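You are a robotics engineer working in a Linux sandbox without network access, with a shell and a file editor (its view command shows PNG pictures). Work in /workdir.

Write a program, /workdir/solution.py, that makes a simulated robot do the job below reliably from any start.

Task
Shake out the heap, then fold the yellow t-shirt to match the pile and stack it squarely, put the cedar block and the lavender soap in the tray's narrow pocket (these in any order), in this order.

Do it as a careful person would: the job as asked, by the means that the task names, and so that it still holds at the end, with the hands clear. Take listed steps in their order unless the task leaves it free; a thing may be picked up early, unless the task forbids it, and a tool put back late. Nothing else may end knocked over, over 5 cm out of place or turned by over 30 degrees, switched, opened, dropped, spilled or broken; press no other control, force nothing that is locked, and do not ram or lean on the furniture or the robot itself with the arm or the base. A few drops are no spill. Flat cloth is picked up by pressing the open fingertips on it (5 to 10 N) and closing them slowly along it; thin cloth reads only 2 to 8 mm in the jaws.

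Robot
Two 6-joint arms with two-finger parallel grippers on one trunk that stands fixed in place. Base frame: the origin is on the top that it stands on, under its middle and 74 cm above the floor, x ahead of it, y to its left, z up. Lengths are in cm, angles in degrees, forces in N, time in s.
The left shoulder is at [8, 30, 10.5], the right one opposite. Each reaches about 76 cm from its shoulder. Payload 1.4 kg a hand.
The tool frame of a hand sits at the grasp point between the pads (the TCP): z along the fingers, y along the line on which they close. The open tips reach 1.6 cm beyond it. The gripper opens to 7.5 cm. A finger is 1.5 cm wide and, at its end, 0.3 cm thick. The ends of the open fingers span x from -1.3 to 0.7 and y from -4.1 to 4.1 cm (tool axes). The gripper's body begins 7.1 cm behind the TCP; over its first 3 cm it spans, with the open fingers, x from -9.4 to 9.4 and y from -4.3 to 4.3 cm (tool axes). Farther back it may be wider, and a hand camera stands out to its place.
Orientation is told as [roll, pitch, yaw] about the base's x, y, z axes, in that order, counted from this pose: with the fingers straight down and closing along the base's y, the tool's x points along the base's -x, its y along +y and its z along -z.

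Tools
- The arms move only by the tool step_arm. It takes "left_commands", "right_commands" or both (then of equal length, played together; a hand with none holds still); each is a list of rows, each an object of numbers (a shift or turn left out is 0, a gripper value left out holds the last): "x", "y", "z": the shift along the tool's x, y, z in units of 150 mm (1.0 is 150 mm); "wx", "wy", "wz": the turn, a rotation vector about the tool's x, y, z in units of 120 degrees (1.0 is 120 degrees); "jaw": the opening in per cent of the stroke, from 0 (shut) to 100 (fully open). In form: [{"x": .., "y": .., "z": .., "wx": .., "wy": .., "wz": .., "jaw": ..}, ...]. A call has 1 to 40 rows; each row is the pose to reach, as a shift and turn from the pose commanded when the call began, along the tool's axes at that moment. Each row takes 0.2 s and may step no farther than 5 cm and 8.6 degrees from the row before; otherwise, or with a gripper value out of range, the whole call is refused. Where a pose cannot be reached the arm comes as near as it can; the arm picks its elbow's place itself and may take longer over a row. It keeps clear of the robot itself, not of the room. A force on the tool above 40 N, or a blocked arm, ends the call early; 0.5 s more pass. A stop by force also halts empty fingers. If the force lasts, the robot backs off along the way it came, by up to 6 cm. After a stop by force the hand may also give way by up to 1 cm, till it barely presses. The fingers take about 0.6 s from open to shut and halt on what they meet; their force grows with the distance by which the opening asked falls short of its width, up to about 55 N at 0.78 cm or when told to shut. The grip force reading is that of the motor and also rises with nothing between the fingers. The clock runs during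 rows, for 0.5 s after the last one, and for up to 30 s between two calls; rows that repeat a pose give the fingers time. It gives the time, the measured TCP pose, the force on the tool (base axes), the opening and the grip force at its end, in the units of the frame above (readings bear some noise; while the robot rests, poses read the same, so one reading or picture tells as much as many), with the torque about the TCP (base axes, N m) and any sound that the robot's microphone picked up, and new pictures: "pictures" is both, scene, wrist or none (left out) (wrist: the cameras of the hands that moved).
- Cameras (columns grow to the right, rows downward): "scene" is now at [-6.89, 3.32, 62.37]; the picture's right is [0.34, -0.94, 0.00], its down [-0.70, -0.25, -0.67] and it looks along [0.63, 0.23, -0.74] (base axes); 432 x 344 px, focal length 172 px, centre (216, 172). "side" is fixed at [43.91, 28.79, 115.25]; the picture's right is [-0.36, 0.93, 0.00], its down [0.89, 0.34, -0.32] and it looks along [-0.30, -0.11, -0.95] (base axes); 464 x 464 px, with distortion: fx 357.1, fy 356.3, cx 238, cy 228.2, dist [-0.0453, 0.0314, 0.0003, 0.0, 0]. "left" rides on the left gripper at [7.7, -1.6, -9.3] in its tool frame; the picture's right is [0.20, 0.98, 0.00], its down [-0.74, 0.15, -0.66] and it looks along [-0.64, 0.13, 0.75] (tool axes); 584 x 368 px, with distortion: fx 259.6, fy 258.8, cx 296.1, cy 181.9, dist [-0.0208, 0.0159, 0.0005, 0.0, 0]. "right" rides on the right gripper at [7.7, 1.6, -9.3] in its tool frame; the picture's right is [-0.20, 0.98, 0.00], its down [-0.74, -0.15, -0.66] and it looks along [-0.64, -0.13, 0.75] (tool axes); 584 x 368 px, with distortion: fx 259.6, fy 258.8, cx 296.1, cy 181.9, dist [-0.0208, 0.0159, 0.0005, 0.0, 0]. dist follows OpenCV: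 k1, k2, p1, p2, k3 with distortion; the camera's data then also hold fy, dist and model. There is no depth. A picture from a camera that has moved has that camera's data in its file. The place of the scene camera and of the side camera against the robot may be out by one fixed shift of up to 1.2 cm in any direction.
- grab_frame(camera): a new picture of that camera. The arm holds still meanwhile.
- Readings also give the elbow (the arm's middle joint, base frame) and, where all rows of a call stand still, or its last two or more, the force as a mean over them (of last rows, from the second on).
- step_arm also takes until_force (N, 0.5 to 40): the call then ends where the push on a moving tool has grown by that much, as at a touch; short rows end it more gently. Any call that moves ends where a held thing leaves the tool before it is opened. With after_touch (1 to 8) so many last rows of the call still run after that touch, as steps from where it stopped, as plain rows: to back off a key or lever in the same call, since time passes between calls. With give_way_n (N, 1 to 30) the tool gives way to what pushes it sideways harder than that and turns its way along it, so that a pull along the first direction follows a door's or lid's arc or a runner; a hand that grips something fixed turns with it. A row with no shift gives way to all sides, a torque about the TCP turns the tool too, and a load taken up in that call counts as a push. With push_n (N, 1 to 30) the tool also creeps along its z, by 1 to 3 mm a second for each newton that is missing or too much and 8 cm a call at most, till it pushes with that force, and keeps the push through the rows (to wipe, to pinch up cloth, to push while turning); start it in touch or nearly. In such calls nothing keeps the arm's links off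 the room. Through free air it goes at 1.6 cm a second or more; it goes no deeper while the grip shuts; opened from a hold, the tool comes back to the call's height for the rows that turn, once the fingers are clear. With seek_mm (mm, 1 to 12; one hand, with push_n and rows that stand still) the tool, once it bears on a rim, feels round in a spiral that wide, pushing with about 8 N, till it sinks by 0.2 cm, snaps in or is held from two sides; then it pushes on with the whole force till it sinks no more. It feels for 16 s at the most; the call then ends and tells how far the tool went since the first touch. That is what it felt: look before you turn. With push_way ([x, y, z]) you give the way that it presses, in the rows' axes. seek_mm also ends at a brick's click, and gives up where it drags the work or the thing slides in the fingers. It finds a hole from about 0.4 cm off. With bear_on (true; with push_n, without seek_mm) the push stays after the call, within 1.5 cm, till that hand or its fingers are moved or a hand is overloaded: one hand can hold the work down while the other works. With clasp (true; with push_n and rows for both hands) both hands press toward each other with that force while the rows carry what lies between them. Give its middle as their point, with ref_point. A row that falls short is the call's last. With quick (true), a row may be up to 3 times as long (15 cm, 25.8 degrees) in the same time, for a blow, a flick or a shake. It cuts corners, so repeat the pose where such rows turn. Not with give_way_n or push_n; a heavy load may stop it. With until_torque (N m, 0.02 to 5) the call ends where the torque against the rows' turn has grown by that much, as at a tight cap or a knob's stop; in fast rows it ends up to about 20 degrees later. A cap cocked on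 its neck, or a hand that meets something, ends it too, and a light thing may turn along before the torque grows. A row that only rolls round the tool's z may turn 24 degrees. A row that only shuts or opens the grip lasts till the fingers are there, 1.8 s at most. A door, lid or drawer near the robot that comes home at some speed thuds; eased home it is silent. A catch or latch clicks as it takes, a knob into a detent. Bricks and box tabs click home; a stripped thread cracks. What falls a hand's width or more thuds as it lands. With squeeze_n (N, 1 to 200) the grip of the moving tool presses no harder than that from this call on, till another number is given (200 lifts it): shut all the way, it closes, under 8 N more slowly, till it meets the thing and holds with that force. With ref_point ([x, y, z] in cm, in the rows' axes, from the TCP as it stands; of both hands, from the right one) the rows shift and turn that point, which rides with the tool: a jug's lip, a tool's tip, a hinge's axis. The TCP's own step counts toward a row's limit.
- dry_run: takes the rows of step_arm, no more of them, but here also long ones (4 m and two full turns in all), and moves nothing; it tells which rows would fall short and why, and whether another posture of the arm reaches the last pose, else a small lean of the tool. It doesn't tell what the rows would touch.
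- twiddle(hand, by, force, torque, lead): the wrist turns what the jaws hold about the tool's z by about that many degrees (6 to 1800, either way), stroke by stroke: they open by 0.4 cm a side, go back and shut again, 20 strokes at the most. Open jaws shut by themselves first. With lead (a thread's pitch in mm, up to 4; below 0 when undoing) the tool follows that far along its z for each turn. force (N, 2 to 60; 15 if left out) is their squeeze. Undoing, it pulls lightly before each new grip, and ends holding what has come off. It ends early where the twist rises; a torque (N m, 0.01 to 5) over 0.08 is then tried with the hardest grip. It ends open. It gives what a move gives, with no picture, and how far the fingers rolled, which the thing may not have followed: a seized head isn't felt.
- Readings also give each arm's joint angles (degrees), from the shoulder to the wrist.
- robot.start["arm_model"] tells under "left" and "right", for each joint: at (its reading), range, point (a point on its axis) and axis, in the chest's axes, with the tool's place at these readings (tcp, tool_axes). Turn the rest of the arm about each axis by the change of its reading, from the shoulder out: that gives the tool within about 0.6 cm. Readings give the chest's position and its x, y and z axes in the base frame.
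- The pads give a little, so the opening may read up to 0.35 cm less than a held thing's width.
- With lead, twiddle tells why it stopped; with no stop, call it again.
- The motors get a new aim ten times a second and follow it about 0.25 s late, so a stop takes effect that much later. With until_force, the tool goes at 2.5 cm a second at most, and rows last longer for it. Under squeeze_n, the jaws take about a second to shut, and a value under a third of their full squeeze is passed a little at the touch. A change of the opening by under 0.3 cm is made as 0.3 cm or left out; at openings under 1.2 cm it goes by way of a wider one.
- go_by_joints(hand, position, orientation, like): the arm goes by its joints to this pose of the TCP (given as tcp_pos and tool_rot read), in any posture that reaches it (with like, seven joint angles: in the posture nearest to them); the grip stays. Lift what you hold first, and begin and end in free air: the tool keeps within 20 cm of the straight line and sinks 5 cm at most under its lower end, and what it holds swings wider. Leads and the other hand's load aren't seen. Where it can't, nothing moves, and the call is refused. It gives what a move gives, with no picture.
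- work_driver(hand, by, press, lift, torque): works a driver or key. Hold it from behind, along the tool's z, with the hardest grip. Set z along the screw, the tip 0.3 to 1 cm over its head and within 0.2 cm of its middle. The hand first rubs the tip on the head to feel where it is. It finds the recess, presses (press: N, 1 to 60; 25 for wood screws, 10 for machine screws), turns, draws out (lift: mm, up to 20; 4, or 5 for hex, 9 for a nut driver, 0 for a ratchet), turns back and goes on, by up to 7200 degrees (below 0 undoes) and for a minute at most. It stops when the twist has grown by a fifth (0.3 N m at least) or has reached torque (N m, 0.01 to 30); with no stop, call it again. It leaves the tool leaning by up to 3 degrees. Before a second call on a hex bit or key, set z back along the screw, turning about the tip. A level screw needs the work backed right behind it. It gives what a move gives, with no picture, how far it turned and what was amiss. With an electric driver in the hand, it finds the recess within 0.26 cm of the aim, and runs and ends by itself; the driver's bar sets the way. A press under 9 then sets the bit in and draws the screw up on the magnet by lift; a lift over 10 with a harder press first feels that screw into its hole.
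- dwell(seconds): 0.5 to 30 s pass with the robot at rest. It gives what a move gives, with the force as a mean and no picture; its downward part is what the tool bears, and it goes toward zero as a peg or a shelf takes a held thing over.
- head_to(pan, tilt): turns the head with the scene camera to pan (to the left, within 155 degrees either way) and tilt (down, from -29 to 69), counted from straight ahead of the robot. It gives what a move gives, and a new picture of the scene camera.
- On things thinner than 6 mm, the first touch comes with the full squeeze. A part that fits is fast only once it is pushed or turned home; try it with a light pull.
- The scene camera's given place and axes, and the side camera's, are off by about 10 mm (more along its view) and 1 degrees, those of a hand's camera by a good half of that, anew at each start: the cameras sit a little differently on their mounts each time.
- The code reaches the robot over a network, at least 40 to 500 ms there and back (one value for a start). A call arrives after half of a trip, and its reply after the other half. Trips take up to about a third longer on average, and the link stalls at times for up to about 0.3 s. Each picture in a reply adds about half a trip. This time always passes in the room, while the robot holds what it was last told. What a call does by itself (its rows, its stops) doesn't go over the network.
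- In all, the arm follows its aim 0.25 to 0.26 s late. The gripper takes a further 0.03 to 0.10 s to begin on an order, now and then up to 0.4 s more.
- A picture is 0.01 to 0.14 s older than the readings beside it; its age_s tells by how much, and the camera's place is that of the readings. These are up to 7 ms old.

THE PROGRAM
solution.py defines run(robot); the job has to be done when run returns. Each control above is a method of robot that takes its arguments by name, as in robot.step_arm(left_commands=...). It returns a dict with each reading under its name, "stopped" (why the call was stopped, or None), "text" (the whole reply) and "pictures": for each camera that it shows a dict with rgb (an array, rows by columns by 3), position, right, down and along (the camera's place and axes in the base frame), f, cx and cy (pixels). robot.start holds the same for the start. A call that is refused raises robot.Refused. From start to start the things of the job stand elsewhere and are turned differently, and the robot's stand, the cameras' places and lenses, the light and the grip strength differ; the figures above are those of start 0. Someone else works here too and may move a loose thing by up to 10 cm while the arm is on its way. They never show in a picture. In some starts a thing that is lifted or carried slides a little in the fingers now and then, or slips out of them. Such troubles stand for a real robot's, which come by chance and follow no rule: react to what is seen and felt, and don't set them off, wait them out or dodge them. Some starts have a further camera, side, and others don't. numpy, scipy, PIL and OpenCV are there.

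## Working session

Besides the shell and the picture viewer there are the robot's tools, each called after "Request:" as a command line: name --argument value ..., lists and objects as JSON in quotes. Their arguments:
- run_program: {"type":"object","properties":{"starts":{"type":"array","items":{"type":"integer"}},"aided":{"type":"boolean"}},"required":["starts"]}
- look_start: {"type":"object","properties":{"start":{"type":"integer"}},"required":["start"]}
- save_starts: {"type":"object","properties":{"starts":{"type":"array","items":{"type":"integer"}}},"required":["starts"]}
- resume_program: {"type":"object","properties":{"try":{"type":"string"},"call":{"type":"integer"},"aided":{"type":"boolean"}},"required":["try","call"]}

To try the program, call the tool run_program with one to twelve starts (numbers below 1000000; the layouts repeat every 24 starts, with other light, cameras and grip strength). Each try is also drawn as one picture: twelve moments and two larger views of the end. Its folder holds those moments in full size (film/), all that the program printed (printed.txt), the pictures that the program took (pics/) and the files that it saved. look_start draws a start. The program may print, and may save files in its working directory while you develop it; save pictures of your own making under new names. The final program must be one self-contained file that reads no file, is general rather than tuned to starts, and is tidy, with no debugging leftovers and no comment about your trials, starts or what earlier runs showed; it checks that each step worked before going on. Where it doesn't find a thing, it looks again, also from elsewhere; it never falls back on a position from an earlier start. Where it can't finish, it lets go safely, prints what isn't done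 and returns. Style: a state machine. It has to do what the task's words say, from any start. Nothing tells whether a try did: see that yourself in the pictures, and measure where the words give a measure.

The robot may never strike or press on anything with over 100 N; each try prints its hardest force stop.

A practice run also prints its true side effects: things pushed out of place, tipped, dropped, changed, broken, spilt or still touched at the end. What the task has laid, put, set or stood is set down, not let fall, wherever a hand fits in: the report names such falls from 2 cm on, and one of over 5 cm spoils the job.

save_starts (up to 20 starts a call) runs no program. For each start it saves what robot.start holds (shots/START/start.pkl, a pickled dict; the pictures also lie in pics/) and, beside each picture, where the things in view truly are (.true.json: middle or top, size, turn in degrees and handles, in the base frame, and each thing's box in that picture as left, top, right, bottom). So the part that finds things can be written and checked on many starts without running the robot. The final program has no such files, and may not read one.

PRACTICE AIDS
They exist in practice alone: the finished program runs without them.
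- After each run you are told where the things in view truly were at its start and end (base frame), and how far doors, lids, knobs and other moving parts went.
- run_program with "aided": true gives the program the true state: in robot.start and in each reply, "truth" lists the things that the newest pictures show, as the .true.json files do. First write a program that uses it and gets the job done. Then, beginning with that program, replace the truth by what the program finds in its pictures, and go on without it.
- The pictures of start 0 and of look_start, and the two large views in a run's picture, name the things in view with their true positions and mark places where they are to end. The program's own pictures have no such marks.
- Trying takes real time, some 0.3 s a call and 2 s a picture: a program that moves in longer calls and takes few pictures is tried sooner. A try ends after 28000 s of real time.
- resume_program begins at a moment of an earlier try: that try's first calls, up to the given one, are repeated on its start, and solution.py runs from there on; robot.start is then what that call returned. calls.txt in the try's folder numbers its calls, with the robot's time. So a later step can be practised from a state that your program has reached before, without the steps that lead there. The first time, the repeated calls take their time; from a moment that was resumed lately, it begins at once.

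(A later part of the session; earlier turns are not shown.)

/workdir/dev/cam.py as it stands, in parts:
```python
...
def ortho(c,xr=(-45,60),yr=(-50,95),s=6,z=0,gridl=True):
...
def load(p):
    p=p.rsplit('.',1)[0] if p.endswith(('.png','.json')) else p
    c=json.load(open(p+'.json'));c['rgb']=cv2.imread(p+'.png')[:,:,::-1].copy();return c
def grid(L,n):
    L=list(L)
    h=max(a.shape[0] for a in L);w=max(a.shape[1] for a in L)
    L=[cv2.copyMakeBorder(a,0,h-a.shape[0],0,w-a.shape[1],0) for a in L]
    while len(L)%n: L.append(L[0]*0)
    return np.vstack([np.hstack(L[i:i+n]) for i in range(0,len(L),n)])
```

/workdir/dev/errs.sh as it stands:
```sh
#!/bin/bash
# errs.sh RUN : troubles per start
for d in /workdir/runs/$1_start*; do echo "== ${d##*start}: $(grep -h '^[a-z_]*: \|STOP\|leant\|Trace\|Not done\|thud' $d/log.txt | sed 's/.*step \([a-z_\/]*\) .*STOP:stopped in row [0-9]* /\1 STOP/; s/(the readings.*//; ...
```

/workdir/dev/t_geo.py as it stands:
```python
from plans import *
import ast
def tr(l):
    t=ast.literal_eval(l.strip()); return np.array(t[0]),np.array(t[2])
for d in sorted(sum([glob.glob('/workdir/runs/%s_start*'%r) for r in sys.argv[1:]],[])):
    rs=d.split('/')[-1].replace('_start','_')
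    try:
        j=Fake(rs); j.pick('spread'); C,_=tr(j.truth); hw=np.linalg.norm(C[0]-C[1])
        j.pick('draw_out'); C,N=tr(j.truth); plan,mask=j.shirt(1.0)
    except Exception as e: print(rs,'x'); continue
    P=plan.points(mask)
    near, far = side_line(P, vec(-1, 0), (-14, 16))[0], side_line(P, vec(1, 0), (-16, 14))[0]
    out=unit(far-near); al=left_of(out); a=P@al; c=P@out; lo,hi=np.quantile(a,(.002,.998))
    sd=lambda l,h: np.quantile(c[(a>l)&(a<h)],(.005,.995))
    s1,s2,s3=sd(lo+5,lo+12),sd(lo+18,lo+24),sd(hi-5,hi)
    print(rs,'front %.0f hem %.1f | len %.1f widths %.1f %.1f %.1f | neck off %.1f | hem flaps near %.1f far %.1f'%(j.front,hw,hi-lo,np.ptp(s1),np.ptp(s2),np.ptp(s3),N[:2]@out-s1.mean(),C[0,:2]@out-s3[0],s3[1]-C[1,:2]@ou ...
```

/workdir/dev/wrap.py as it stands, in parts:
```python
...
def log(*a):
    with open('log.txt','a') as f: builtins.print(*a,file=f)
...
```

Request:
run_program --starts '[535,571,541,552,553,555,561,562,566,567,568,569]' --aided true

```text
start 535: the program ran to its end; ended at 374 s after 170 calls; force stops 0; side effects: none; picture: runs/052_start535/film.png
truly, at the start (base frame, cm): yellow t-shirt middle [19.6, 3.9, 3.2], its own corners (two of the hem, then the upper outer ends) [[27.5, 3.1, 0.1], [20.3, 3.5, 0.1], [16.4, 14.5, 0.1], [23.8, -4.6, 0.1]], the middle of its top edge [11.8, 7.6, 0.5], 21% lying open; cedar block middle [34.1, -22.0, 1.0], turned 88.0 degrees; tray's narrow pocket top [11.3, 58.0, 0.4], turned 90.0 degrees; lavender soap middle [20.8, -22.2, 1.0], turned 81.0 degrees; folded t-shirt middle [28.9, 58.2, 3.6], turned 91.0 degrees; folded t-shirt middle [28.1, 58.1, 1.5], turned 89.0 degrees; drawer tray middle [25.5, 58.0, 1.3], turned 90.0 degrees
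truly, at the end (base frame, cm): yellow t-shirt middle [31.0, 58.7, 5.7], its own corners (two of the hem, then the upper outer ends) [[20.7, 54.4, 5.1], [21.3, 64.3, 5.5], [26.8, 55.2, 5.4], [27.8, 62.1, 6.2]], the middle of its top edge [20.0, 58.5, 4.8], 28% lying open; cedar block middle [12.3, 63.5, 1.5], turned 86.0 degrees; tray's narrow pocket top [12.6, 59.4, 0.4], turned 87.0 degrees; lavender soap middle [11.8, 55.7, 1.5], turned 86.0 degrees

start 571: the program ran to its end; ended at 434 s after 198 calls; force stops 0; side effects: none; picture: runs/052_start571/film.png
truly, at the start (base frame, cm): yellow t-shirt middle [18.6, 9.1, 3.2], its own corners (two of the hem, then the upper outer ends) [[26.3, 11.1, 0.1], [19.3, 8.9, 0.1], [11.8, 17.8, 0.1], [25.5, 2.7, 0.1]], the middle of its top edge [9.9, 9.7, 0.5], 21% lying open; cedar block middle [22.8, -15.7, 1.0], turned 73.0 degrees; tray's narrow pocket top [1.3, 63.0, 0.4], turned 90.0 degrees; lavender soap middle [14.6, -17.6, 1.0], turned 84.0 degrees; folded t-shirt middle [18.9, 63.2, 3.6], turned 91.0 degrees; folded t-shirt middle [18.1, 63.1, 1.5], turned 89.0 degrees; drawer tray middle [15.5, 63.0, 1.3], turned 90.0 degrees
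truly, at the end (base frame, cm): yellow t-shirt middle [21.1, 63.6, 5.9], its own corners (two of the hem, then the upper outer ends) [[12.5, 61.8, 5.0], [13.5, 68.5, 5.7], [16.1, 60.7, 5.7], [15.8, 66.6, 6.5]], the middle of its top edge [9.5, 63.2, 4.8], 28% lying open; cedar block middle [2.0, 67.9, 1.5], turned 87.0 degrees; tray's narrow pocket top [2.5, 64.3, 0.4], turned 87.0 degrees; lavender soap middle [1.5, 60.4, 1.5], turned -94.0 degrees

start 541: the program ran to its end; ended at 401 s after 165 calls; force stops 0; side effects: none; picture: runs/052_start541/film.png
truly, at the start (base frame, cm): yellow t-shirt middle [30.5, -0.4, 3.2], its own corners (two of the hem, then the upper outer ends) [[37.9, 2.6, 0.1], [31.3, -0.5, 0.1], [22.6, 7.4, 0.1], [38.2, -5.9, 0.1]], the middle of its top edge [21.9, -1.0, 0.5], 21% lying open; cedar block middle [37.9, -25.5, 1.0], turned 116.0 degrees; tray's narrow pocket top [16.3, 53.0, 0.4], turned 90.0 degrees; lavender soap middle [28.1, -23.2, 1.0], turned 97.0 degrees; folded t-shirt middle [33.9, 53.2, 3.6], turned 91.0 degrees; folded t-shirt middle [33.1, 53.1, 1.5], turned 89.0 degrees; drawer tray middle [30.5, 53.0, 1.3], turned 90.0 degrees
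truly, at the end (base frame, cm): yellow t-shirt middle [36.5, 52.3, 5.9], its own corners (two of the hem, then the upper outer ends) [[30.4, 48.8, 5.4], [28.7, 62.2, 5.2], [34.5, 50.4, 5.7], [29.5, 57.7, 6.5]], the middle of its top edge [24.1, 51.3, 4.8], 30% lying open; cedar block middle [17.4, 57.2, 1.5], turned -92.0 degrees; tray's narrow pocket top [17.7, 53.3, 0.4], turned 89.0 degrees; lavender soap middle [17.2, 49.6, 1.5], turned -92.0 degrees

start 552: the program ran to its end; ended at 404 s after 168 calls; force stops 0; side effects: none; picture: runs/052_start552/film.png
truly, at the start (base frame, cm): yellow t-shirt middle [27.8, 14.9, 3.2], its own corners (two of the hem, then the upper outer ends) [[35.7, 15.4, 0.1], [28.5, 14.5, 0.1], [22.8, 24.7, 0.1], [33.3, 7.2, 0.1]], the middle of its top edge [19.4, 17.1, 0.5], 20% lying open; cedar block middle [36.3, -16.6, 1.0], turned 81.0 degrees; tray's narrow pocket top [16.3, 63.0, 0.4], turned 90.0 degrees; lavender soap middle [28.9, -13.7, 1.0], turned 62.0 degrees; folded t-shirt middle [33.9, 63.2, 3.6], turned 91.0 degrees; folded t-shirt middle [33.1, 63.1, 1.5], turned 89.0 degrees; drawer tray middle [30.5, 63.0, 1.3], turned 90.0 degrees
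truly, at the end (base frame, cm): yellow t-shirt middle [37.0, 62.8, 6.0], its own corners (two of the hem, then the upper outer ends) [[30.2, 61.3, 5.3], [31.8, 74.6, 4.1], [34.3, 57.7, 6.7], [31.2, 67.3, 6.4]], the middle of its top edge [24.6, 61.3, 4.8], 29% lying open; cedar block middle [18.2, 68.4, 1.5], turned 87.0 degrees; tray's narrow pocket top [18.2, 64.5, 0.4], turned 87.0 degrees; lavender soap middle [17.7, 60.6, 1.5], turned 87.0 degrees

start 553: the program ran to its end; ended at 374 s after 166 calls; force stops 0; side effects: none; picture: runs/052_start553/film.png
truly, at the start (base frame, cm): yellow t-shirt middle [36.9, 11.7, 3.2], its own corners (two of the hem, then the upper outer ends) [[44.7, 10.2, 0.1], [37.5, 11.2, 0.1], [34.5, 22.4, 0.1], [40.4, 2.9, 0.1]], the middle of its top edge [29.3, 15.9, 0.5], 20% lying open; cedar block middle [36.6, -17.8, 1.0], turned 92.0 degrees; tray's narrow pocket top [16.3, 63.0, 0.4], turned 90.0 degrees; lavender soap middle [26.5, -16.6, 1.0], turned 67.0 degrees; folded t-shirt middle [33.9, 63.2, 3.6], turned 91.0 degrees; folded t-shirt middle [33.1, 63.1, 1.5], turned 89.0 degrees; drawer tray middle [30.5, 63.0, 1.3], turned 90.0 degrees
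truly, at the end (base frame, cm): yellow t-shirt middle [35.9, 61.6, 6.0], its own corners (two of the hem, then the upper outer ends) [[29.6, 59.4, 5.2], [27.2, 68.1, 5.7], [34.5, 57.0, 6.5], [30.0, 65.2, 6.5]], the middle of its top edge [24.1, 60.9, 4.8], 27% lying open; cedar block middle [17.3, 65.7, 1.5], turned 88.0 degrees; tray's narrow pocket top [17.1, 62.6, 0.4], turned 89.0 degrees; lavender soap middle [16.8, 58.2, 1.5], turned 88.0 degrees

start 555: the program ran to its end; ended at 393 s after 181 calls; force stops 0; side effects: none; picture: runs/052_start555/film.png
truly, at the start (base frame, cm): yellow t-shirt middle [37.3, 10.1, 3.2], its own corners (two of the hem, then the upper outer ends) [[45.1, 11.1, 0.1], [38.0, 9.7, 0.1], [31.6, 19.5, 0.1], [43.3, 2.8, 0.1]], the middle of its top edge [28.7, 11.7, 0.5], 20% lying open; cedar block middle [38.6, -17.5, 1.0], turned 89.0 degrees; tray's narrow pocket top [13.2, 63.1, 0.4], turned 92.0 degrees; lavender soap middle [28.6, -15.5, 1.0], turned 103.0 degrees; folded t-shirt middle [30.7, 64.0, 3.6], turned 93.0 degrees; folded t-shirt middle [29.7, 63.7, 1.5], turned 91.0 degrees; drawer tray middle [27.4, 63.6, 1.3], turned 92.0 degrees
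truly, at the end (base frame, cm): yellow t-shirt middle [33.6, 63.5, 5.9], its own corners (two of the hem, then the upper outer ends) [[27.9, 59.4, 5.2], [25.1, 70.5, 5.5], [31.0, 59.0, 6.5], [26.6, 67.1, 6.5]], the middle of its top edge [21.1, 63.9, 4.8], 29% lying open; cedar block middle [14.4, 66.8, 1.5], turned 92.0 degrees; tray's narrow pocket top [14.6, 63.1, 0.4], turned 91.0 degrees; lavender soap middle [14.5, 59.1, 1.5], turned -88.0 degrees

start 561: the program ran to its end; ended at 400 s after 166 calls; force stops 0; side effects: none; picture: runs/052_start561/film.png
truly, at the start (base frame, cm): yellow t-shirt middle [33.5, 8.4, 3.2], its own corners (two of the hem, then the upper outer ends) [[41.4, 7.8, 0.1], [34.1, 8.0, 0.1], [29.9, 18.8, 0.1], [37.9, 0.1, 0.1]], the middle of its top edge [25.5, 11.8, 0.5], 21% lying open; cedar block middle [39.7, -13.0, 1.0], turned 90.0 degrees; tray's narrow pocket top [16.3, 63.0, 0.4], turned 90.0 degrees; lavender soap middle [27.1, -13.1, 1.0], turned 85.0 degrees; folded t-shirt middle [33.9, 63.2, 3.6], turned 91.0 degrees; folded t-shirt middle [33.1, 63.1, 1.5], turned 89.0 degrees; drawer tray middle [30.5, 63.0, 1.3], turned 90.0 degrees
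truly, at the end (base frame, cm): yellow t-shirt middle [36.9, 63.9, 6.0], its own corners (two of the hem, then the upper outer ends) [[31.1, 62.9, 5.2], [28.8, 69.9, 5.3], [34.5, 57.9, 6.5], [31.4, 69.3, 6.1]], the middle of its top edge [24.7, 64.2, 4.8], 28% lying open; cedar block middle [17.8, 68.2, 1.5], turned 88.0 degrees; tray's narrow pocket top [17.9, 64.3, 0.4], turned 88.0 degrees; lavender soap middle [17.4, 60.5, 1.5], turned 88.0 degrees

start 562: the program ran to its end; ended at 425 s after 180 calls; force stops 0; side effects: none; picture: runs/052_start562/film.png
truly, at the start (base frame, cm): yellow t-shirt middle [21.2, 0.7, 3.2], its own corners (two of the hem, then the upper outer ends) [[28.8, 3.2, 0.1], [22.0, 0.5, 0.1], [14.0, 9.0, 0.1], [28.5, -5.3, 0.1]], the middle of its top edge [12.6, 0.8, 0.5], 21% lying open; cedar block middle [33.4, -19.1, 1.0], turned 82.0 degrees; tray's narrow pocket top [11.3, 58.0, 0.4], turned 90.0 degrees; lavender soap middle [21.2, -22.2, 1.0], turned 114.0 degrees; folded t-shirt middle [28.9, 58.2, 3.6], turned 91.0 degrees; folded t-shirt middle [28.1, 58.1, 1.5], turned 89.0 degrees; drawer tray middle [25.5, 58.0, 1.3], turned 90.0 degrees
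truly, at the end (base frame, cm): yellow t-shirt middle [31.9, 58.7, 5.9], its own corners (two of the hem, then the upper outer ends) [[24.3, 57.8, 5.3], [23.7, 66.0, 5.1], [29.5, 53.9, 5.6], [27.1, 62.6, 6.5]], the middle of its top edge [19.3, 58.9, 4.8], 28% lying open; cedar block middle [13.0, 63.5, 1.5], turned 86.0 degrees; tray's narrow pocket top [13.1, 59.6, 0.4], turned 87.0 degrees; lavender soap middle [12.4, 55.7, 1.5], turned -91.0 degrees

start 566: the program ran to its end; ended at 421 s after 165 calls; force stops 0; side effects: none; picture: runs/052_start566/film.png
truly, at the start (base frame, cm): yellow t-shirt middle [30.9, -0.4, 3.2], its own corners (two of the hem, then the upper outer ends) [[38.8, -1.1, 0.1], [31.5, -0.8, 0.1], [27.4, 10.1, 0.1], [35.2, -8.8, 0.1]], the middle of its top edge [22.9, 3.1, 0.5], 21% lying open; cedar block middle [36.5, -26.5, 1.0], turned 94.0 degrees; tray's narrow pocket top [12.5, 54.1, 0.4], turned 89.0 degrees; lavender soap middle [26.8, -27.1, 1.0], turned 84.0 degrees; folded t-shirt middle [30.1, 54.1, 3.6], turned 90.0 degrees; folded t-shirt middle [29.3, 54.0, 1.5], turned 88.0 degrees; drawer tray middle [26.7, 53.9, 1.3], turned 89.0 degrees
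truly, at the end (base frame, cm): yellow t-shirt middle [31.7, 53.2, 5.9], its own corners (two of the hem, then the upper outer ends) [[26.2, 52.6, 5.2], [24.8, 59.1, 5.4], [29.3, 48.6, 5.9], [24.9, 58.5, 6.0]], the middle of its top edge [18.9, 52.3, 4.4], 28% lying open; cedar block middle [13.3, 57.9, 1.5], turned 88.0 degrees; tray's narrow pocket top [13.2, 54.0, 0.4], turned 88.0 degrees; lavender soap middle [12.8, 50.3, 1.5], turned 88.0 degrees

start 567: the program ran to its end; ended at 383 s after 167 calls; force stops 0; side effects: none; picture: runs/052_start567/film.png
truly, at the start (base frame, cm): yellow t-shirt middle [22.7, 6.5, 3.2], its own corners (two of the hem, then the upper outer ends) [[30.5, 8.0, 0.1], [23.4, 6.3, 0.1], [16.5, 15.7, 0.1], [29.2, -0.4, 0.1]], the middle of its top edge [14.1, 7.7, 0.5], 20% lying open; cedar block middle [32.8, -21.9, 1.0], turned 98.0 degrees; tray's narrow pocket top [10.1, 57.9, 0.4], turned 91.0 degrees; lavender soap middle [21.1, -23.1, 1.0], turned 94.0 degrees; folded t-shirt middle [27.7, 58.3, 3.6], turned 91.0 degrees; folded t-shirt middle [26.9, 58.1, 1.5], turned 90.0 degrees; drawer tray middle [24.3, 58.0, 1.3], turned 91.0 degrees
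truly, at the end (base frame, cm): yellow t-shirt middle [30.1, 58.9, 6.0], its own corners (two of the hem, then the upper outer ends) [[24.2, 57.7, 5.2], [21.8, 66.0, 5.2], [28.5, 54.7, 6.3], [26.5, 64.2, 6.3]], the middle of its top edge [18.1, 60.2, 4.8], 27% lying open; cedar block middle [11.4, 63.2, 1.5], turned 87.0 degrees; tray's narrow pocket top [11.6, 59.6, 0.4], turned 87.0 degrees; lavender soap middle [11.0, 55.6, 1.5], turned -93.0 degrees

start 568: the program ran to its end; ended at 401 s after 166 calls; force stops 0; side effects: none; picture: runs/052_start568/film.png
truly, at the start (base frame, cm): yellow t-shirt middle [21.7, 0.8, 3.2], its own corners (two of the hem, then the upper outer ends) [[29.5, 2.2, 0.1], [22.4, 0.6, 0.1], [15.7, 10.1, 0.1], [28.1, -6.2, 0.1]], the middle of its top edge [13.1, 2.1, 0.5], 21% lying open; cedar block middle [31.0, -21.0, 1.0], turned 110.0 degrees; tray's narrow pocket top [8.0, 59.8, 0.4], turned 86.0 degrees; lavender soap middle [22.6, -23.2, 1.0], turned 105.0 degrees; folded t-shirt middle [25.5, 58.9, 3.6], turned 87.0 degrees; folded t-shirt middle [24.8, 59.1, 1.5], turned 86.0 degrees; drawer tray middle [22.2, 58.9, 1.3], turned 86.0 degrees
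truly, at the end (base frame, cm): yellow t-shirt middle [28.4, 59.5, 6.0], its own corners (two of the hem, then the upper outer ends) [[21.5, 57.8, 5.5], [19.8, 68.4, 5.6], [26.3, 54.9, 5.8], [23.6, 64.6, 5.8]], the middle of its top edge [16.7, 60.1, 4.8], 27% lying open; cedar block middle [9.0, 64.9, 1.5], turned -97.0 degrees; tray's narrow pocket top [9.3, 61.0, 0.4], turned 84.0 degrees; lavender soap middle [8.6, 57.4, 1.5], turned -95.0 degrees

start 569: the program ran to its end; ended at 399 s after 167 calls; force stops 0; side effects: none; picture: runs/052_start569/film.png
truly, at the start (base frame, cm): yellow t-shirt middle [25.6, 12.6, 3.2], its own corners (two of the hem, then the upper outer ends) [[32.9, 15.8, 0.1], [26.4, 12.5, 0.1], [17.6, 20.2, 0.1], [33.4, 7.3, 0.1]], the middle of its top edge [17.0, 11.9, 0.5], 20% lying open; cedar block middle [37.2, -17.1, 1.0], turned 110.0 degrees; tray's narrow pocket top [13.0, 64.5, 0.4], turned 88.0 degrees; lavender soap middle [29.3, -15.1, 1.0], turned 108.0 degrees; folded t-shirt middle [30.6, 64.0, 3.6], turned 88.0 degrees; folded t-shirt middle [29.9, 64.0, 1.5], turned 87.0 degrees; drawer tray middle [27.2, 63.9, 1.3], turned 88.0 degrees
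truly, at the end (base frame, cm): yellow t-shirt middle [32.9, 64.3, 6.0], its own corners (two of the hem, then the upper outer ends) [[25.8, 62.9, 5.2], [24.2, 70.1, 5.1], [28.7, 60.0, 6.1], [29.4, 69.5, 6.6]], the middle of its top edge [21.1, 64.8, 4.8], 26% lying open; cedar block middle [14.3, 68.9, 1.5], turned -93.0 degrees; tray's narrow pocket top [14.2, 65.2, 0.4], turned 86.0 degrees; lavender soap middle [13.4, 61.4, 1.5], turned -94.0 degrees
```

```bash
cd /workdir/dev; bash errs.sh 052; rm -f ../out/a.png; python3 final.py 052 535 571 541 552 553 555 561 562 566 567 568 569; for s in 535 571 541 552 553 555 561 562 566 567 568 569; do echo "$s $(grep -hE '^skew|edges lie' ../runs/052_start$s/log.txt | sed 's/\(\.[0-9][0-9]\)[0-9]*/\1/; s/The shirt.s edges lie//' | tr '\n' ' ') $(grep -hE 'take_fold/pinch' ../runs/052_start$s/log.txt | grep -oE 'o0\.[0-9]+' | tr '\n' ' ')"; done; python3 t_geo.py 052
```

```text
== 535: 
== 541: 
== 552: 
== 553: 
== 555: draw_in: the fingers caught too little cloth|
== 561: 
== 562: clear_area: the fingers missed the block|
== 566: 
== 567: 
== 568: 
== 569: 
== 571: hand_over: the fingers missed the block|
535 collar-0.5 fold-0.9 R+0.8 L+0.9 21.4x20.6 f0.94 tray [25.1 58.6] -2.5 was [25.5, 58.0] 0.0
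571 collar-0.8 fold-0.5 R-0.2 L+0.0 21.6x18.7 f0.95 tray [17.5 62.9] -1.5 was [15.5, 63.0] 0.0
541 collar+0.3 fold+0.1 R+1.2 L-0.2 23.3x19.9 f0.94 tray [33.  54.7] -0.5 was [30.5, 53.0] 0.0
552 collar+0.3 fold-0.2 R+1.2 L+0.7 22.9x20.8 f0.87 tray [32.1 64.6] -2.5 was [30.5, 63.0] 0.0
553 collar-0.3 fold-0.3 R+0.9 L-0.7 22.2x19.2 f0.92 tray [32.  62.5] -1.5 was [30.5, 63.0] 0.0
555 collar+0.1 fold-0.2 R+0.9 L+0.2 22.9x20.0 f0.92 tray [29.9 61.8] 0.5 was [27.4, 63.6] 2.0
561 collar-0.3 fold-0.4 R-0.8 L+0.0 22.1x18.1 f0.93 tray [32.  62.2] -2.5 was [30.5, 63.0] 0.0
562 collar+0.3 fold-0.3 R-0.5 L-0.1 22.9x18.3 f0.96 tray [28.6 59.7] -2.5 was [25.5, 58.0] 0.0
566 collar+1.1 fold+0.1 R+0.5 L-0.6 24.1x18.8 f0.94 tray [27.5 53.5] -1.0 was [26.7, 53.9] -1.0
567 collar+0.6 fold-0.1 R-0.3 L+1.5 23.4x20.1 f0.92 tray [27.3 60.6] -4.0 was [24.3, 58.0] 1.0
568 collar-1.1 fold-0.3 R-0.4 L+0.4 21.5x19.0 f0.96 tray [22.4 59.1] -6.0 was [22.2, 58.9] -4.0
569 collar-0.5 fold-0.3 R-1.0 L+0.4 22.1x18.3 f0.94 tray [26.4 64.1] -4.0 was [27.2, 63.9] -2.0
535 skew -2.49 skew -0.09  within 1.6 cm of the pile's.  o0.52 o0.61 o0.38 o0.61 
571 skew 0.13  within 0.7 cm of the pile's.  o0.55 o0.55 o0.62 o0.51 
541 skew -1.01  within 2.3 cm of the pile's.  o0.52 o0.5 o0.54 o0.54 
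552 skew -0.91  within 2.1 cm of the pile's.  o0.5 o0.57 o0.6 o0.55 o0.45 
553 skew -0.81  within 1.3 cm of the pile's.  o0.57 o0.54 o0.51 o0.57 
555 skew -0.47  within 1.5 cm of the pile's.  o0.48 o0.59 o0.53 o0.53 
561 skew 0.53  within 0.4 cm of the pile's.  o0.57 o0.55 o0.6 o0.42 
562 skew -0.01  within 0.3 cm of the pile's.  o0.48 o0.65 o0.46 o0.7 
566 skew -0.87  within 1.2 cm of the pile's.  o0.53 o0.53 o0.55 o0.55 
567 skew 0.38  within 0.6 cm of the pile's.  o0.49 o0.51 o0.52 o0.39 
568 skew 0.18  within 1.1 cm of the pile's.  o0.5 o0.61 o0.5 o0.5 
569 skew 0.89  within 0.7 cm of the pile's.  o0.5 o0.65 o0.5 o0.4 
052_535 front 47 hem 25.9 | len 42.0 widths 18.2 18.5 18.5 | neck off -1.3 | hem flaps near 6.4 far 5.4
052_541 front 52 hem 21.7 | len 42.2 widths 18.7 18.0 17.7 | neck off -1.0 | hem flaps near 6.2 far 2.7
052_552 front 52 hem 22.4 | len 42.1 widths 17.4 17.5 17.1 | neck off 0.0 | hem flaps near 7.1 far 4.5
052_553 front 52 hem 22.6 | len 42.6 widths 17.5 17.0 16.5 | neck off -0.1 | hem flaps near 6.3 far 3.4
052_555 front 52 hem 22.4 | len 42.2 widths 17.5 17.2 16.8 | neck off 0.8 | hem flaps near 6.2 far 2.6
052_561 front 52 hem 22.7 | len 42.1 widths 17.5 17.5 17.0 | neck off 0.9 | hem flaps near 6.3 far 4.2
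052_562 front 47 hem 24.4 | len 42.4 widths 16.8 16.8 16.9 | neck off 1.2 | hem flaps near 7.3 far 4.4
052_566 front 52 hem 24.1 | len 42.4 widths 17.3 17.3 17.2 | neck off -0.3 | hem flaps near 6.4 far 3.2
052_567 front 47 hem 24.1 | len 42.5 widths 16.6 16.8 17.3 | neck off 0.3 | hem flaps near 7.0 far 4.1
052_568 front 47 hem 23.2 | len 42.7 widths 17.3 17.3 17.8 | neck off -0.0 | hem flaps near 6.7 far 3.0
052_569 front 52 hem 24.6 | len 41.9 widths 18.2 17.5 16.5 | neck off -0.8 | hem flaps near 6.5 far 4.9
052_571 front 37 hem 23.9 | len 42.0 widths 17.8 18.0 17.0 | neck off -0.3 | hem flaps near 7.4 far 5.5
```

View /workdir/out/a.png

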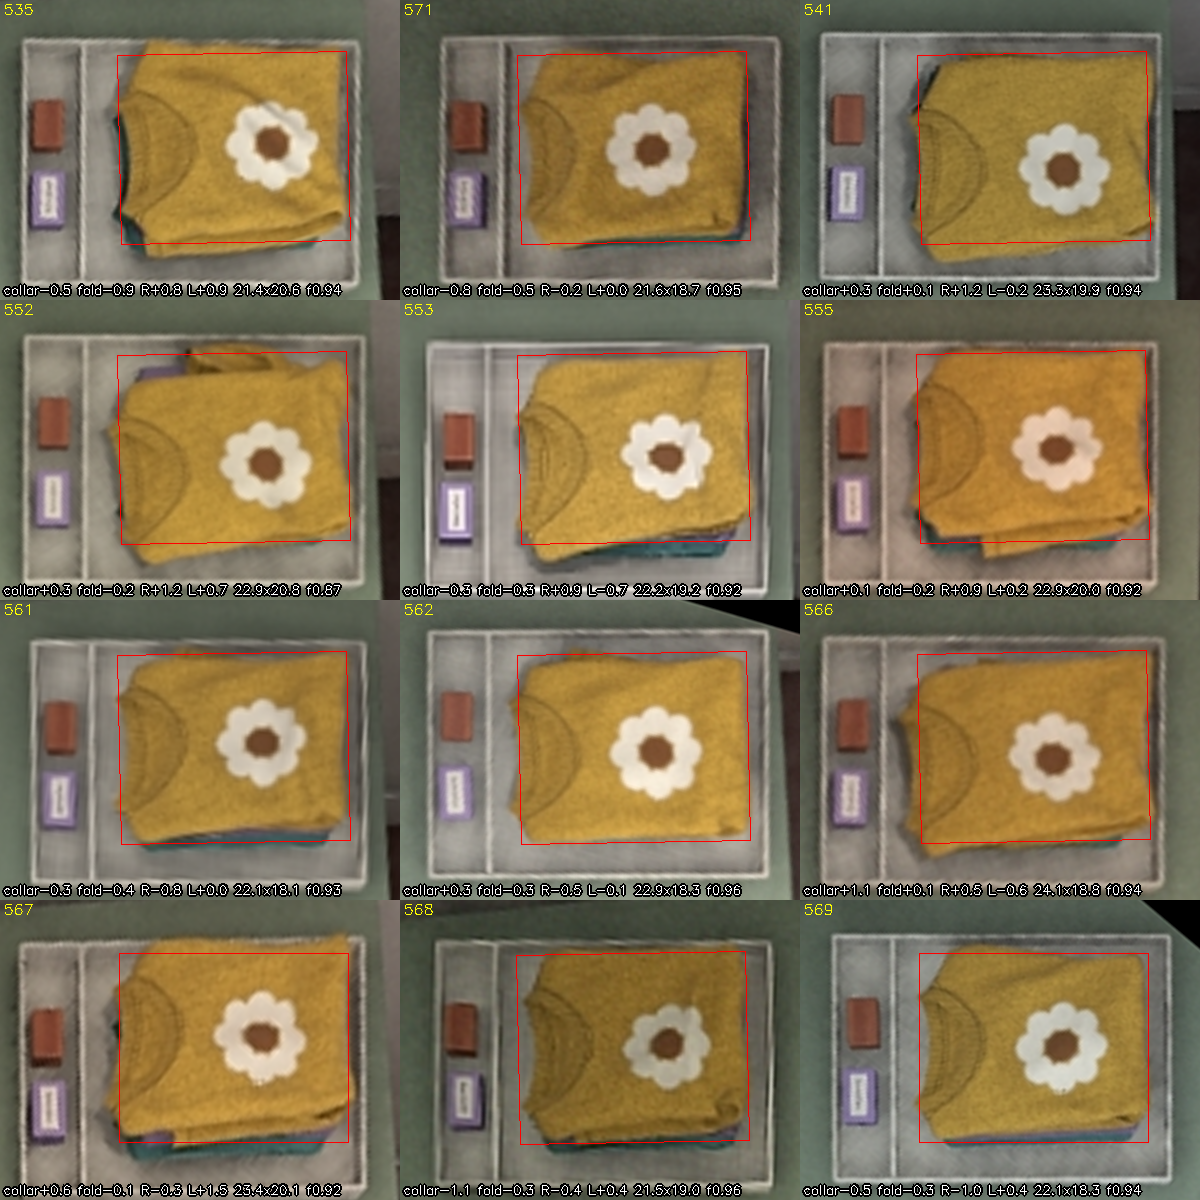

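```bash
cd /workdir/dev; python3 t_reg.py 051 052; cat t_pk.py; rm -f ../out/a.png; python3 t_pk.py 052 552 555 567 535
```

```text
051_530 half  1.7  0.3 | up  1.7  1.6 top -1.9 | roll  1.1  3.1 top -1.0 | w 18.8 17.0 neck -0.6 | sides -11.2  9.9,  -9.9 10.1,  -8.7 10.4 0.59 0.44
051_532 half  0.1 -0.4 | up  0.2  1.2 top -1.1 | roll  0.2  1.9 top -1.1 | w 17.8 17.5 neck -1.2 | sides  -9.9  9.9, -10.1  9.2,  -9.8  9.3 0.61 0.48
051_533 half  0.6 -0.7 | up  0.6  0.9 top -0.8 | roll  0.1  1.2 top -1.6 | w 18.0 16.9 neck  0.3 | sides -10.8  8.7,  -9.5  8.7,  -9.0  8.8 0.51 0.54
051_534 half  0.7  1.0 | up  0.7  1.1 top -1.5 | roll -0.2  2.5 top -1.0 | w 18.2 18.2 neck -1.1 | sides -10.4  9.9, -10.2 10.1,  -9.4 10.4 0.58 0.45
051_535 x IndexError('list index out of range')
051_536 half  2.5  1.4 | up  1.9  1.9 top -1.2 | roll  1.0  1.7 top -1.6 | w 17.3 17.3 neck  0.5 | sides  -8.4  9.4, -10.1  9.9,  -9.4  9.8 0.58 0.54
051_539 half  0.3  0.1 | up  0.1  1.3 top -1.7 | roll -1.0  3.4 top  0.5 | w 17.3 17.3 neck -0.1 | sides  -9.5 10.2,  -9.3  9.9,  -9.5  9.6 0.54 0.31
051_540 half  0.1 -0.5 | up -0.5  0.0 top -0.6 | roll -2.6 -0.2 top  0.7 | w 17.7 17.3 neck -0.7 | sides  -9.0 10.0, -10.8  9.5,  -9.1  9.4 0.54 0.3
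051_541 half  0.8  1.3 | up  0.2  1.1 top -0.8 | roll -2.2  1.0 top  1.3 | w 18.5 17.3 neck -2.1 | sides  -9.9 10.6,  -9.4 10.2,  -8.8 10.2 0.52 0.2
051_547 half  2.0  0.5 | up  0.7  1.3 top -1.2 | roll -0.4  1.9 top -1.5 | w 18.5 17.2 neck -0.7 | sides -10.8 10.0, -11.0  9.8, -10.3  9.3 0.54 0.52
051_554 half  2.0  1.3 | up  1.4  1.1 top -0.9 | roll -0.5  1.0 top  0.7 | w 18.5 16.8 neck -0.1 | sides -10.4  9.4,  -9.9  9.8, -10.7  9.1 0.31 0.31
051_571 half  1.2  1.0 | up  0.3  1.3 top  1.3 | roll -0.7  3.0 top -0.8 | w 18.5 17.5 neck -0.5 | sides -10.8  8.8,  -9.6  9.4,  -8.4  9.4 0.66 0.31
052_535 half  0.3  0.1 | up -0.2  1.0 top -1.2 | roll -0.6  2.0 top -3.2 | w 18.2 18.5 neck -1.3 | sides -11.3 11.0, -10.8 10.6,  -9.9 10.1 0.38 0.61
052_541 half -0.1  0.4 | up  0.1  2.0 top -0.6 | roll -0.6  4.0 top -1.6 | w 18.7 17.7 neck -1.0 | sides -12.2  9.1, -11.4  9.4, -10.1  9.7 0.54 0.54
052_552 half  2.0  1.0 | up  2.0  1.9 top -1.9 | roll  1.7  9.7 top -3.4 | w 17.4 17.1 neck  0.0 | sides -11.9  6.7, -10.3  9.7,  -9.5  8.2 0.6 0.55
052_553 half  0.6  0.6 | up  0.4  1.4 top -1.4 | roll  0.5  2.5 top -1.7 | w 17.5 16.5 neck -0.1 | sides -11.1  8.5,  -9.4  8.6,  -8.5  8.8 0.51 0.57
052_555 half  0.2  0.1 | up -0.1  0.5 top -0.9 | roll -1.7  1.6 top -0.5 | w 17.5 16.8 neck  0.8 | sides  -9.1  9.7, -10.9  9.6,  -9.6  9.5 0.53 0.53
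052_561 half  1.4  0.7 | up  2.2  1.9 top -2.4 | roll  2.0  2.4 top -1.1 | w 17.5 17.0 neck  0.9 | sides  -9.6  9.0,  -8.3  8.8,  -8.3  9.1 0.6 0.42
052_562 half  1.9  1.7 | up  2.2  2.9 top -2.5 | roll  1.6  4.5 top -2.1 | w 16.8 16.9 neck  1.2 | sides  -9.8  9.1,  -9.4  8.9,  -9.2  9.6 0.46 0.7
052_566 half  1.6 -1.8 | up  2.0 -0.2 top -1.4 | roll  2.3  1.2 top -1.8 | w 17.3 17.2 neck -0.3 | sides -10.8  8.2, -10.4  8.5,  -9.5  8.8 0.55 0.55
052_567 half  0.5  0.1 | up  0.2  0.5 top -0.6 | roll -0.2  1.9 top  0.4 | w 16.6 17.3 neck  0.3 | sides  -8.9 10.1,  -9.4  9.9,  -8.7  9.6 0.52 0.39
052_568 half  0.6 -0.5 | up  0.5  0.9 top -1.6 | roll  0.3  2.6 top -0.7 | w 17.3 17.8 neck -0.0 | sides  -9.6  9.9,  -9.5  9.8,  -8.9  9.9 0.5 0.5
052_569 half  0.7  1.3 | up  0.6  1.4 top -1.0 | roll -0.6  1.3 top  0.6 | w 18.2 16.5 neck -0.8 | sides  -9.2 10.1,  -8.6  9.9,  -8.2  9.4 0.5 0.4
052_571 half  0.8  0.6 | up  0.6  1.7 top -1.7 | roll -0.4  2.2 top -0.9 | w 17.8 17.0 neck -0.3 | sides -10.2  9.8,  -9.1  8.9,  -8.8  9.3 0.62 0.51
median  half  0.7  0.5 | up  0.6  1.3 top -1.2 | roll -0.2  2.0 top -1.0 | w 17.8 17.2 neck -0.3 | sides -10.2  9.8,  -9.9  9.7,  -9.2  9.4
sd      half  0.7  0.8 | up  0.8  0.7 top  0.7 | roll  1.2  1.9 top  1.2 | w  0.6  0.5 neck  0.8 | sides   1.0  0.9,   0.8  0.6,   0.6  0.5
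"""t_pk.py RUN starts : packet after fold_half, on the pile, and after the roll (side camera, contrast raised)"""
import sys,glob,re
from cam import *
run=sys.argv[1]
def pics(s):
    d=f'/workdir/runs/{run}_start{s}'; F=sorted(glob.glob(d+'/pics/*_side.png'))[1:]; out=[]; last=None
    for l in open(d+'/log.txt'):
        m=re.match(r'\[\d+\] \w+ (\S+)',l)
        if m: last=m[1]
        if l.startswith('   shirt') and len(out)<len(F): out.append((last,F[len(out)]))
    return out
L=[]
for s in sys.argv[2:]:
    P=pics(s)
    for n,z,Y in (('fold_half',1.2,(-30,-2)),('shift_tray',5.6,(-26,2)),('stack',5.6,(-24,4))):
        c=[f for st,f in P if st.split('/')[0]==n and 'far_view' not in st and not st.endswith('/look')]
        if not c: L.append(np.zeros((9,9,3),np.uint8)); continue
        a=ortho(load(c[-1]),xr=(13,42),yr=Y,s=9,gridl=False,z=z).astype(np.float32)
        g=cv2.GaussianBlur(a,(0,0),14); a=np.uint8(np.clip(a+1.6*(a-g).mean(2,keepdims=True),0,255))
        cv2.putText(a,f'{s} {n}',(3,14),0,.45,(0,255,255),1); L.append(a)
cv2.imwrite('/workdir/out/a.png',grid(L,6))
```

View /workdir/out/a.png

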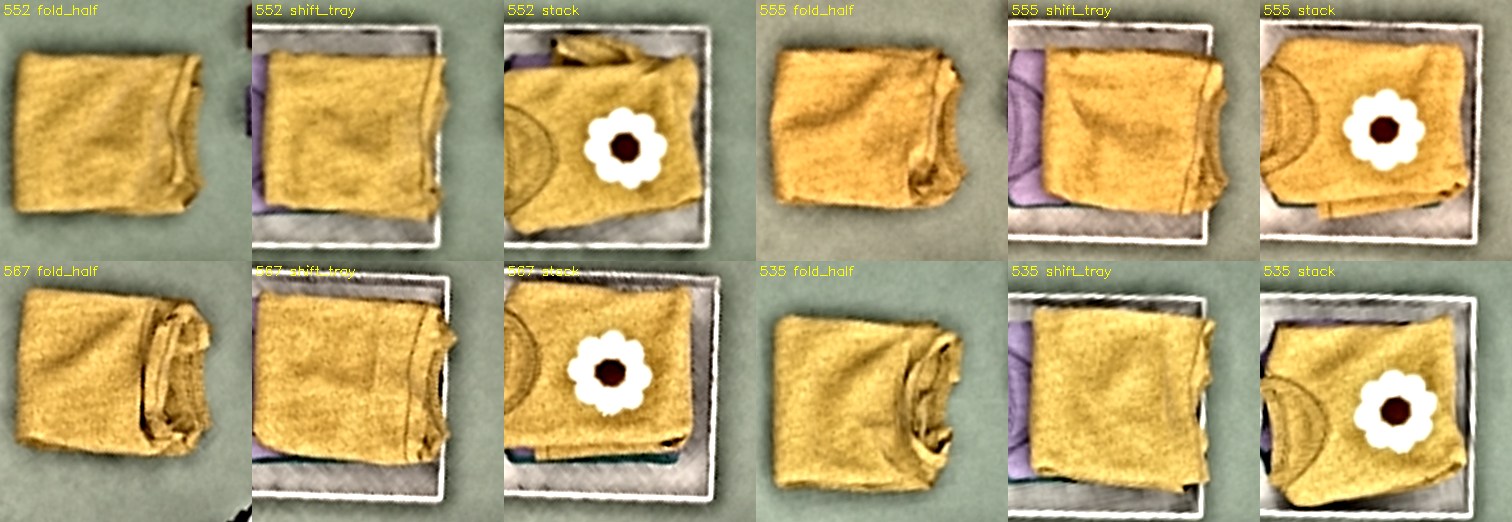

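```bash
cd /workdir/dev; cat > t_st.py <<'E'
"""t_st.py states RUN_START.. : side pictures after these states, contrast raised"""
import sys,glob,re,os,ast
from cam import *
def pics(rs):
    d='/workdir/runs/'+rs.replace('_','_start'); F=sorted(glob.glob(d+'/pics/*_side.png'))[1:]; out=[]; last=None
    for l in open(d+'/log.txt'):
        m=re.match(r'\[\d+\] \w+ (\S+)',l)
        if m: last=m[1]
        if l.startswith('   shirt') and len(out)<len(F): out.append((last,F[len(out)],l[9:]))
    return out
L=[];E=os.environ.get;S=float(E('S',6));X=eval(E('X','8,54'));Y=eval(E('Y','-28,26'))
for rs in sys.argv[2:]:
    P=pics(rs)
    for n in sys.argv[1].split(','):
        n,_,k=n.partition(':')
        c=[(f,l) for st,f,l in P if st.split('/')[0]==n and 'far_view' not in st and not st.endswith('/look')]
        if not c: L.append(np.zeros((9,9,3),np.uint8)); continue
        f,l=c[int(k or -1)]; a=ortho(load(f),xr=X,yr=Y,s=S,gridl=False,z=float(E('Z',.5))).astype(np.float32)
        g=cv2.GaussianBlur(a,(0,0),14); a=np.uint8(np.clip(a+1.3*(a-g).mean(2,keepdims=True),0,255))
        for p in ast.literal_eval(l.strip())[0]: cv2.circle(a,(int((Y[1]-p[1])*S),int((X[1]-p[0])*S)),3,(255,0,0),-1)
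        cv2.putText(a,f'{rs} {n}',(3,14),0,.45,(0,255,255),1); L.append(a)
cv2.imwrite('/workdir/out/a.png',grid(L,int(E('N',4))))
E
python3 t_st.py spread,fold_near,fold_far:0,draw_out 052_552 052_555 052_541 052_571
```

```text
(no output)
```

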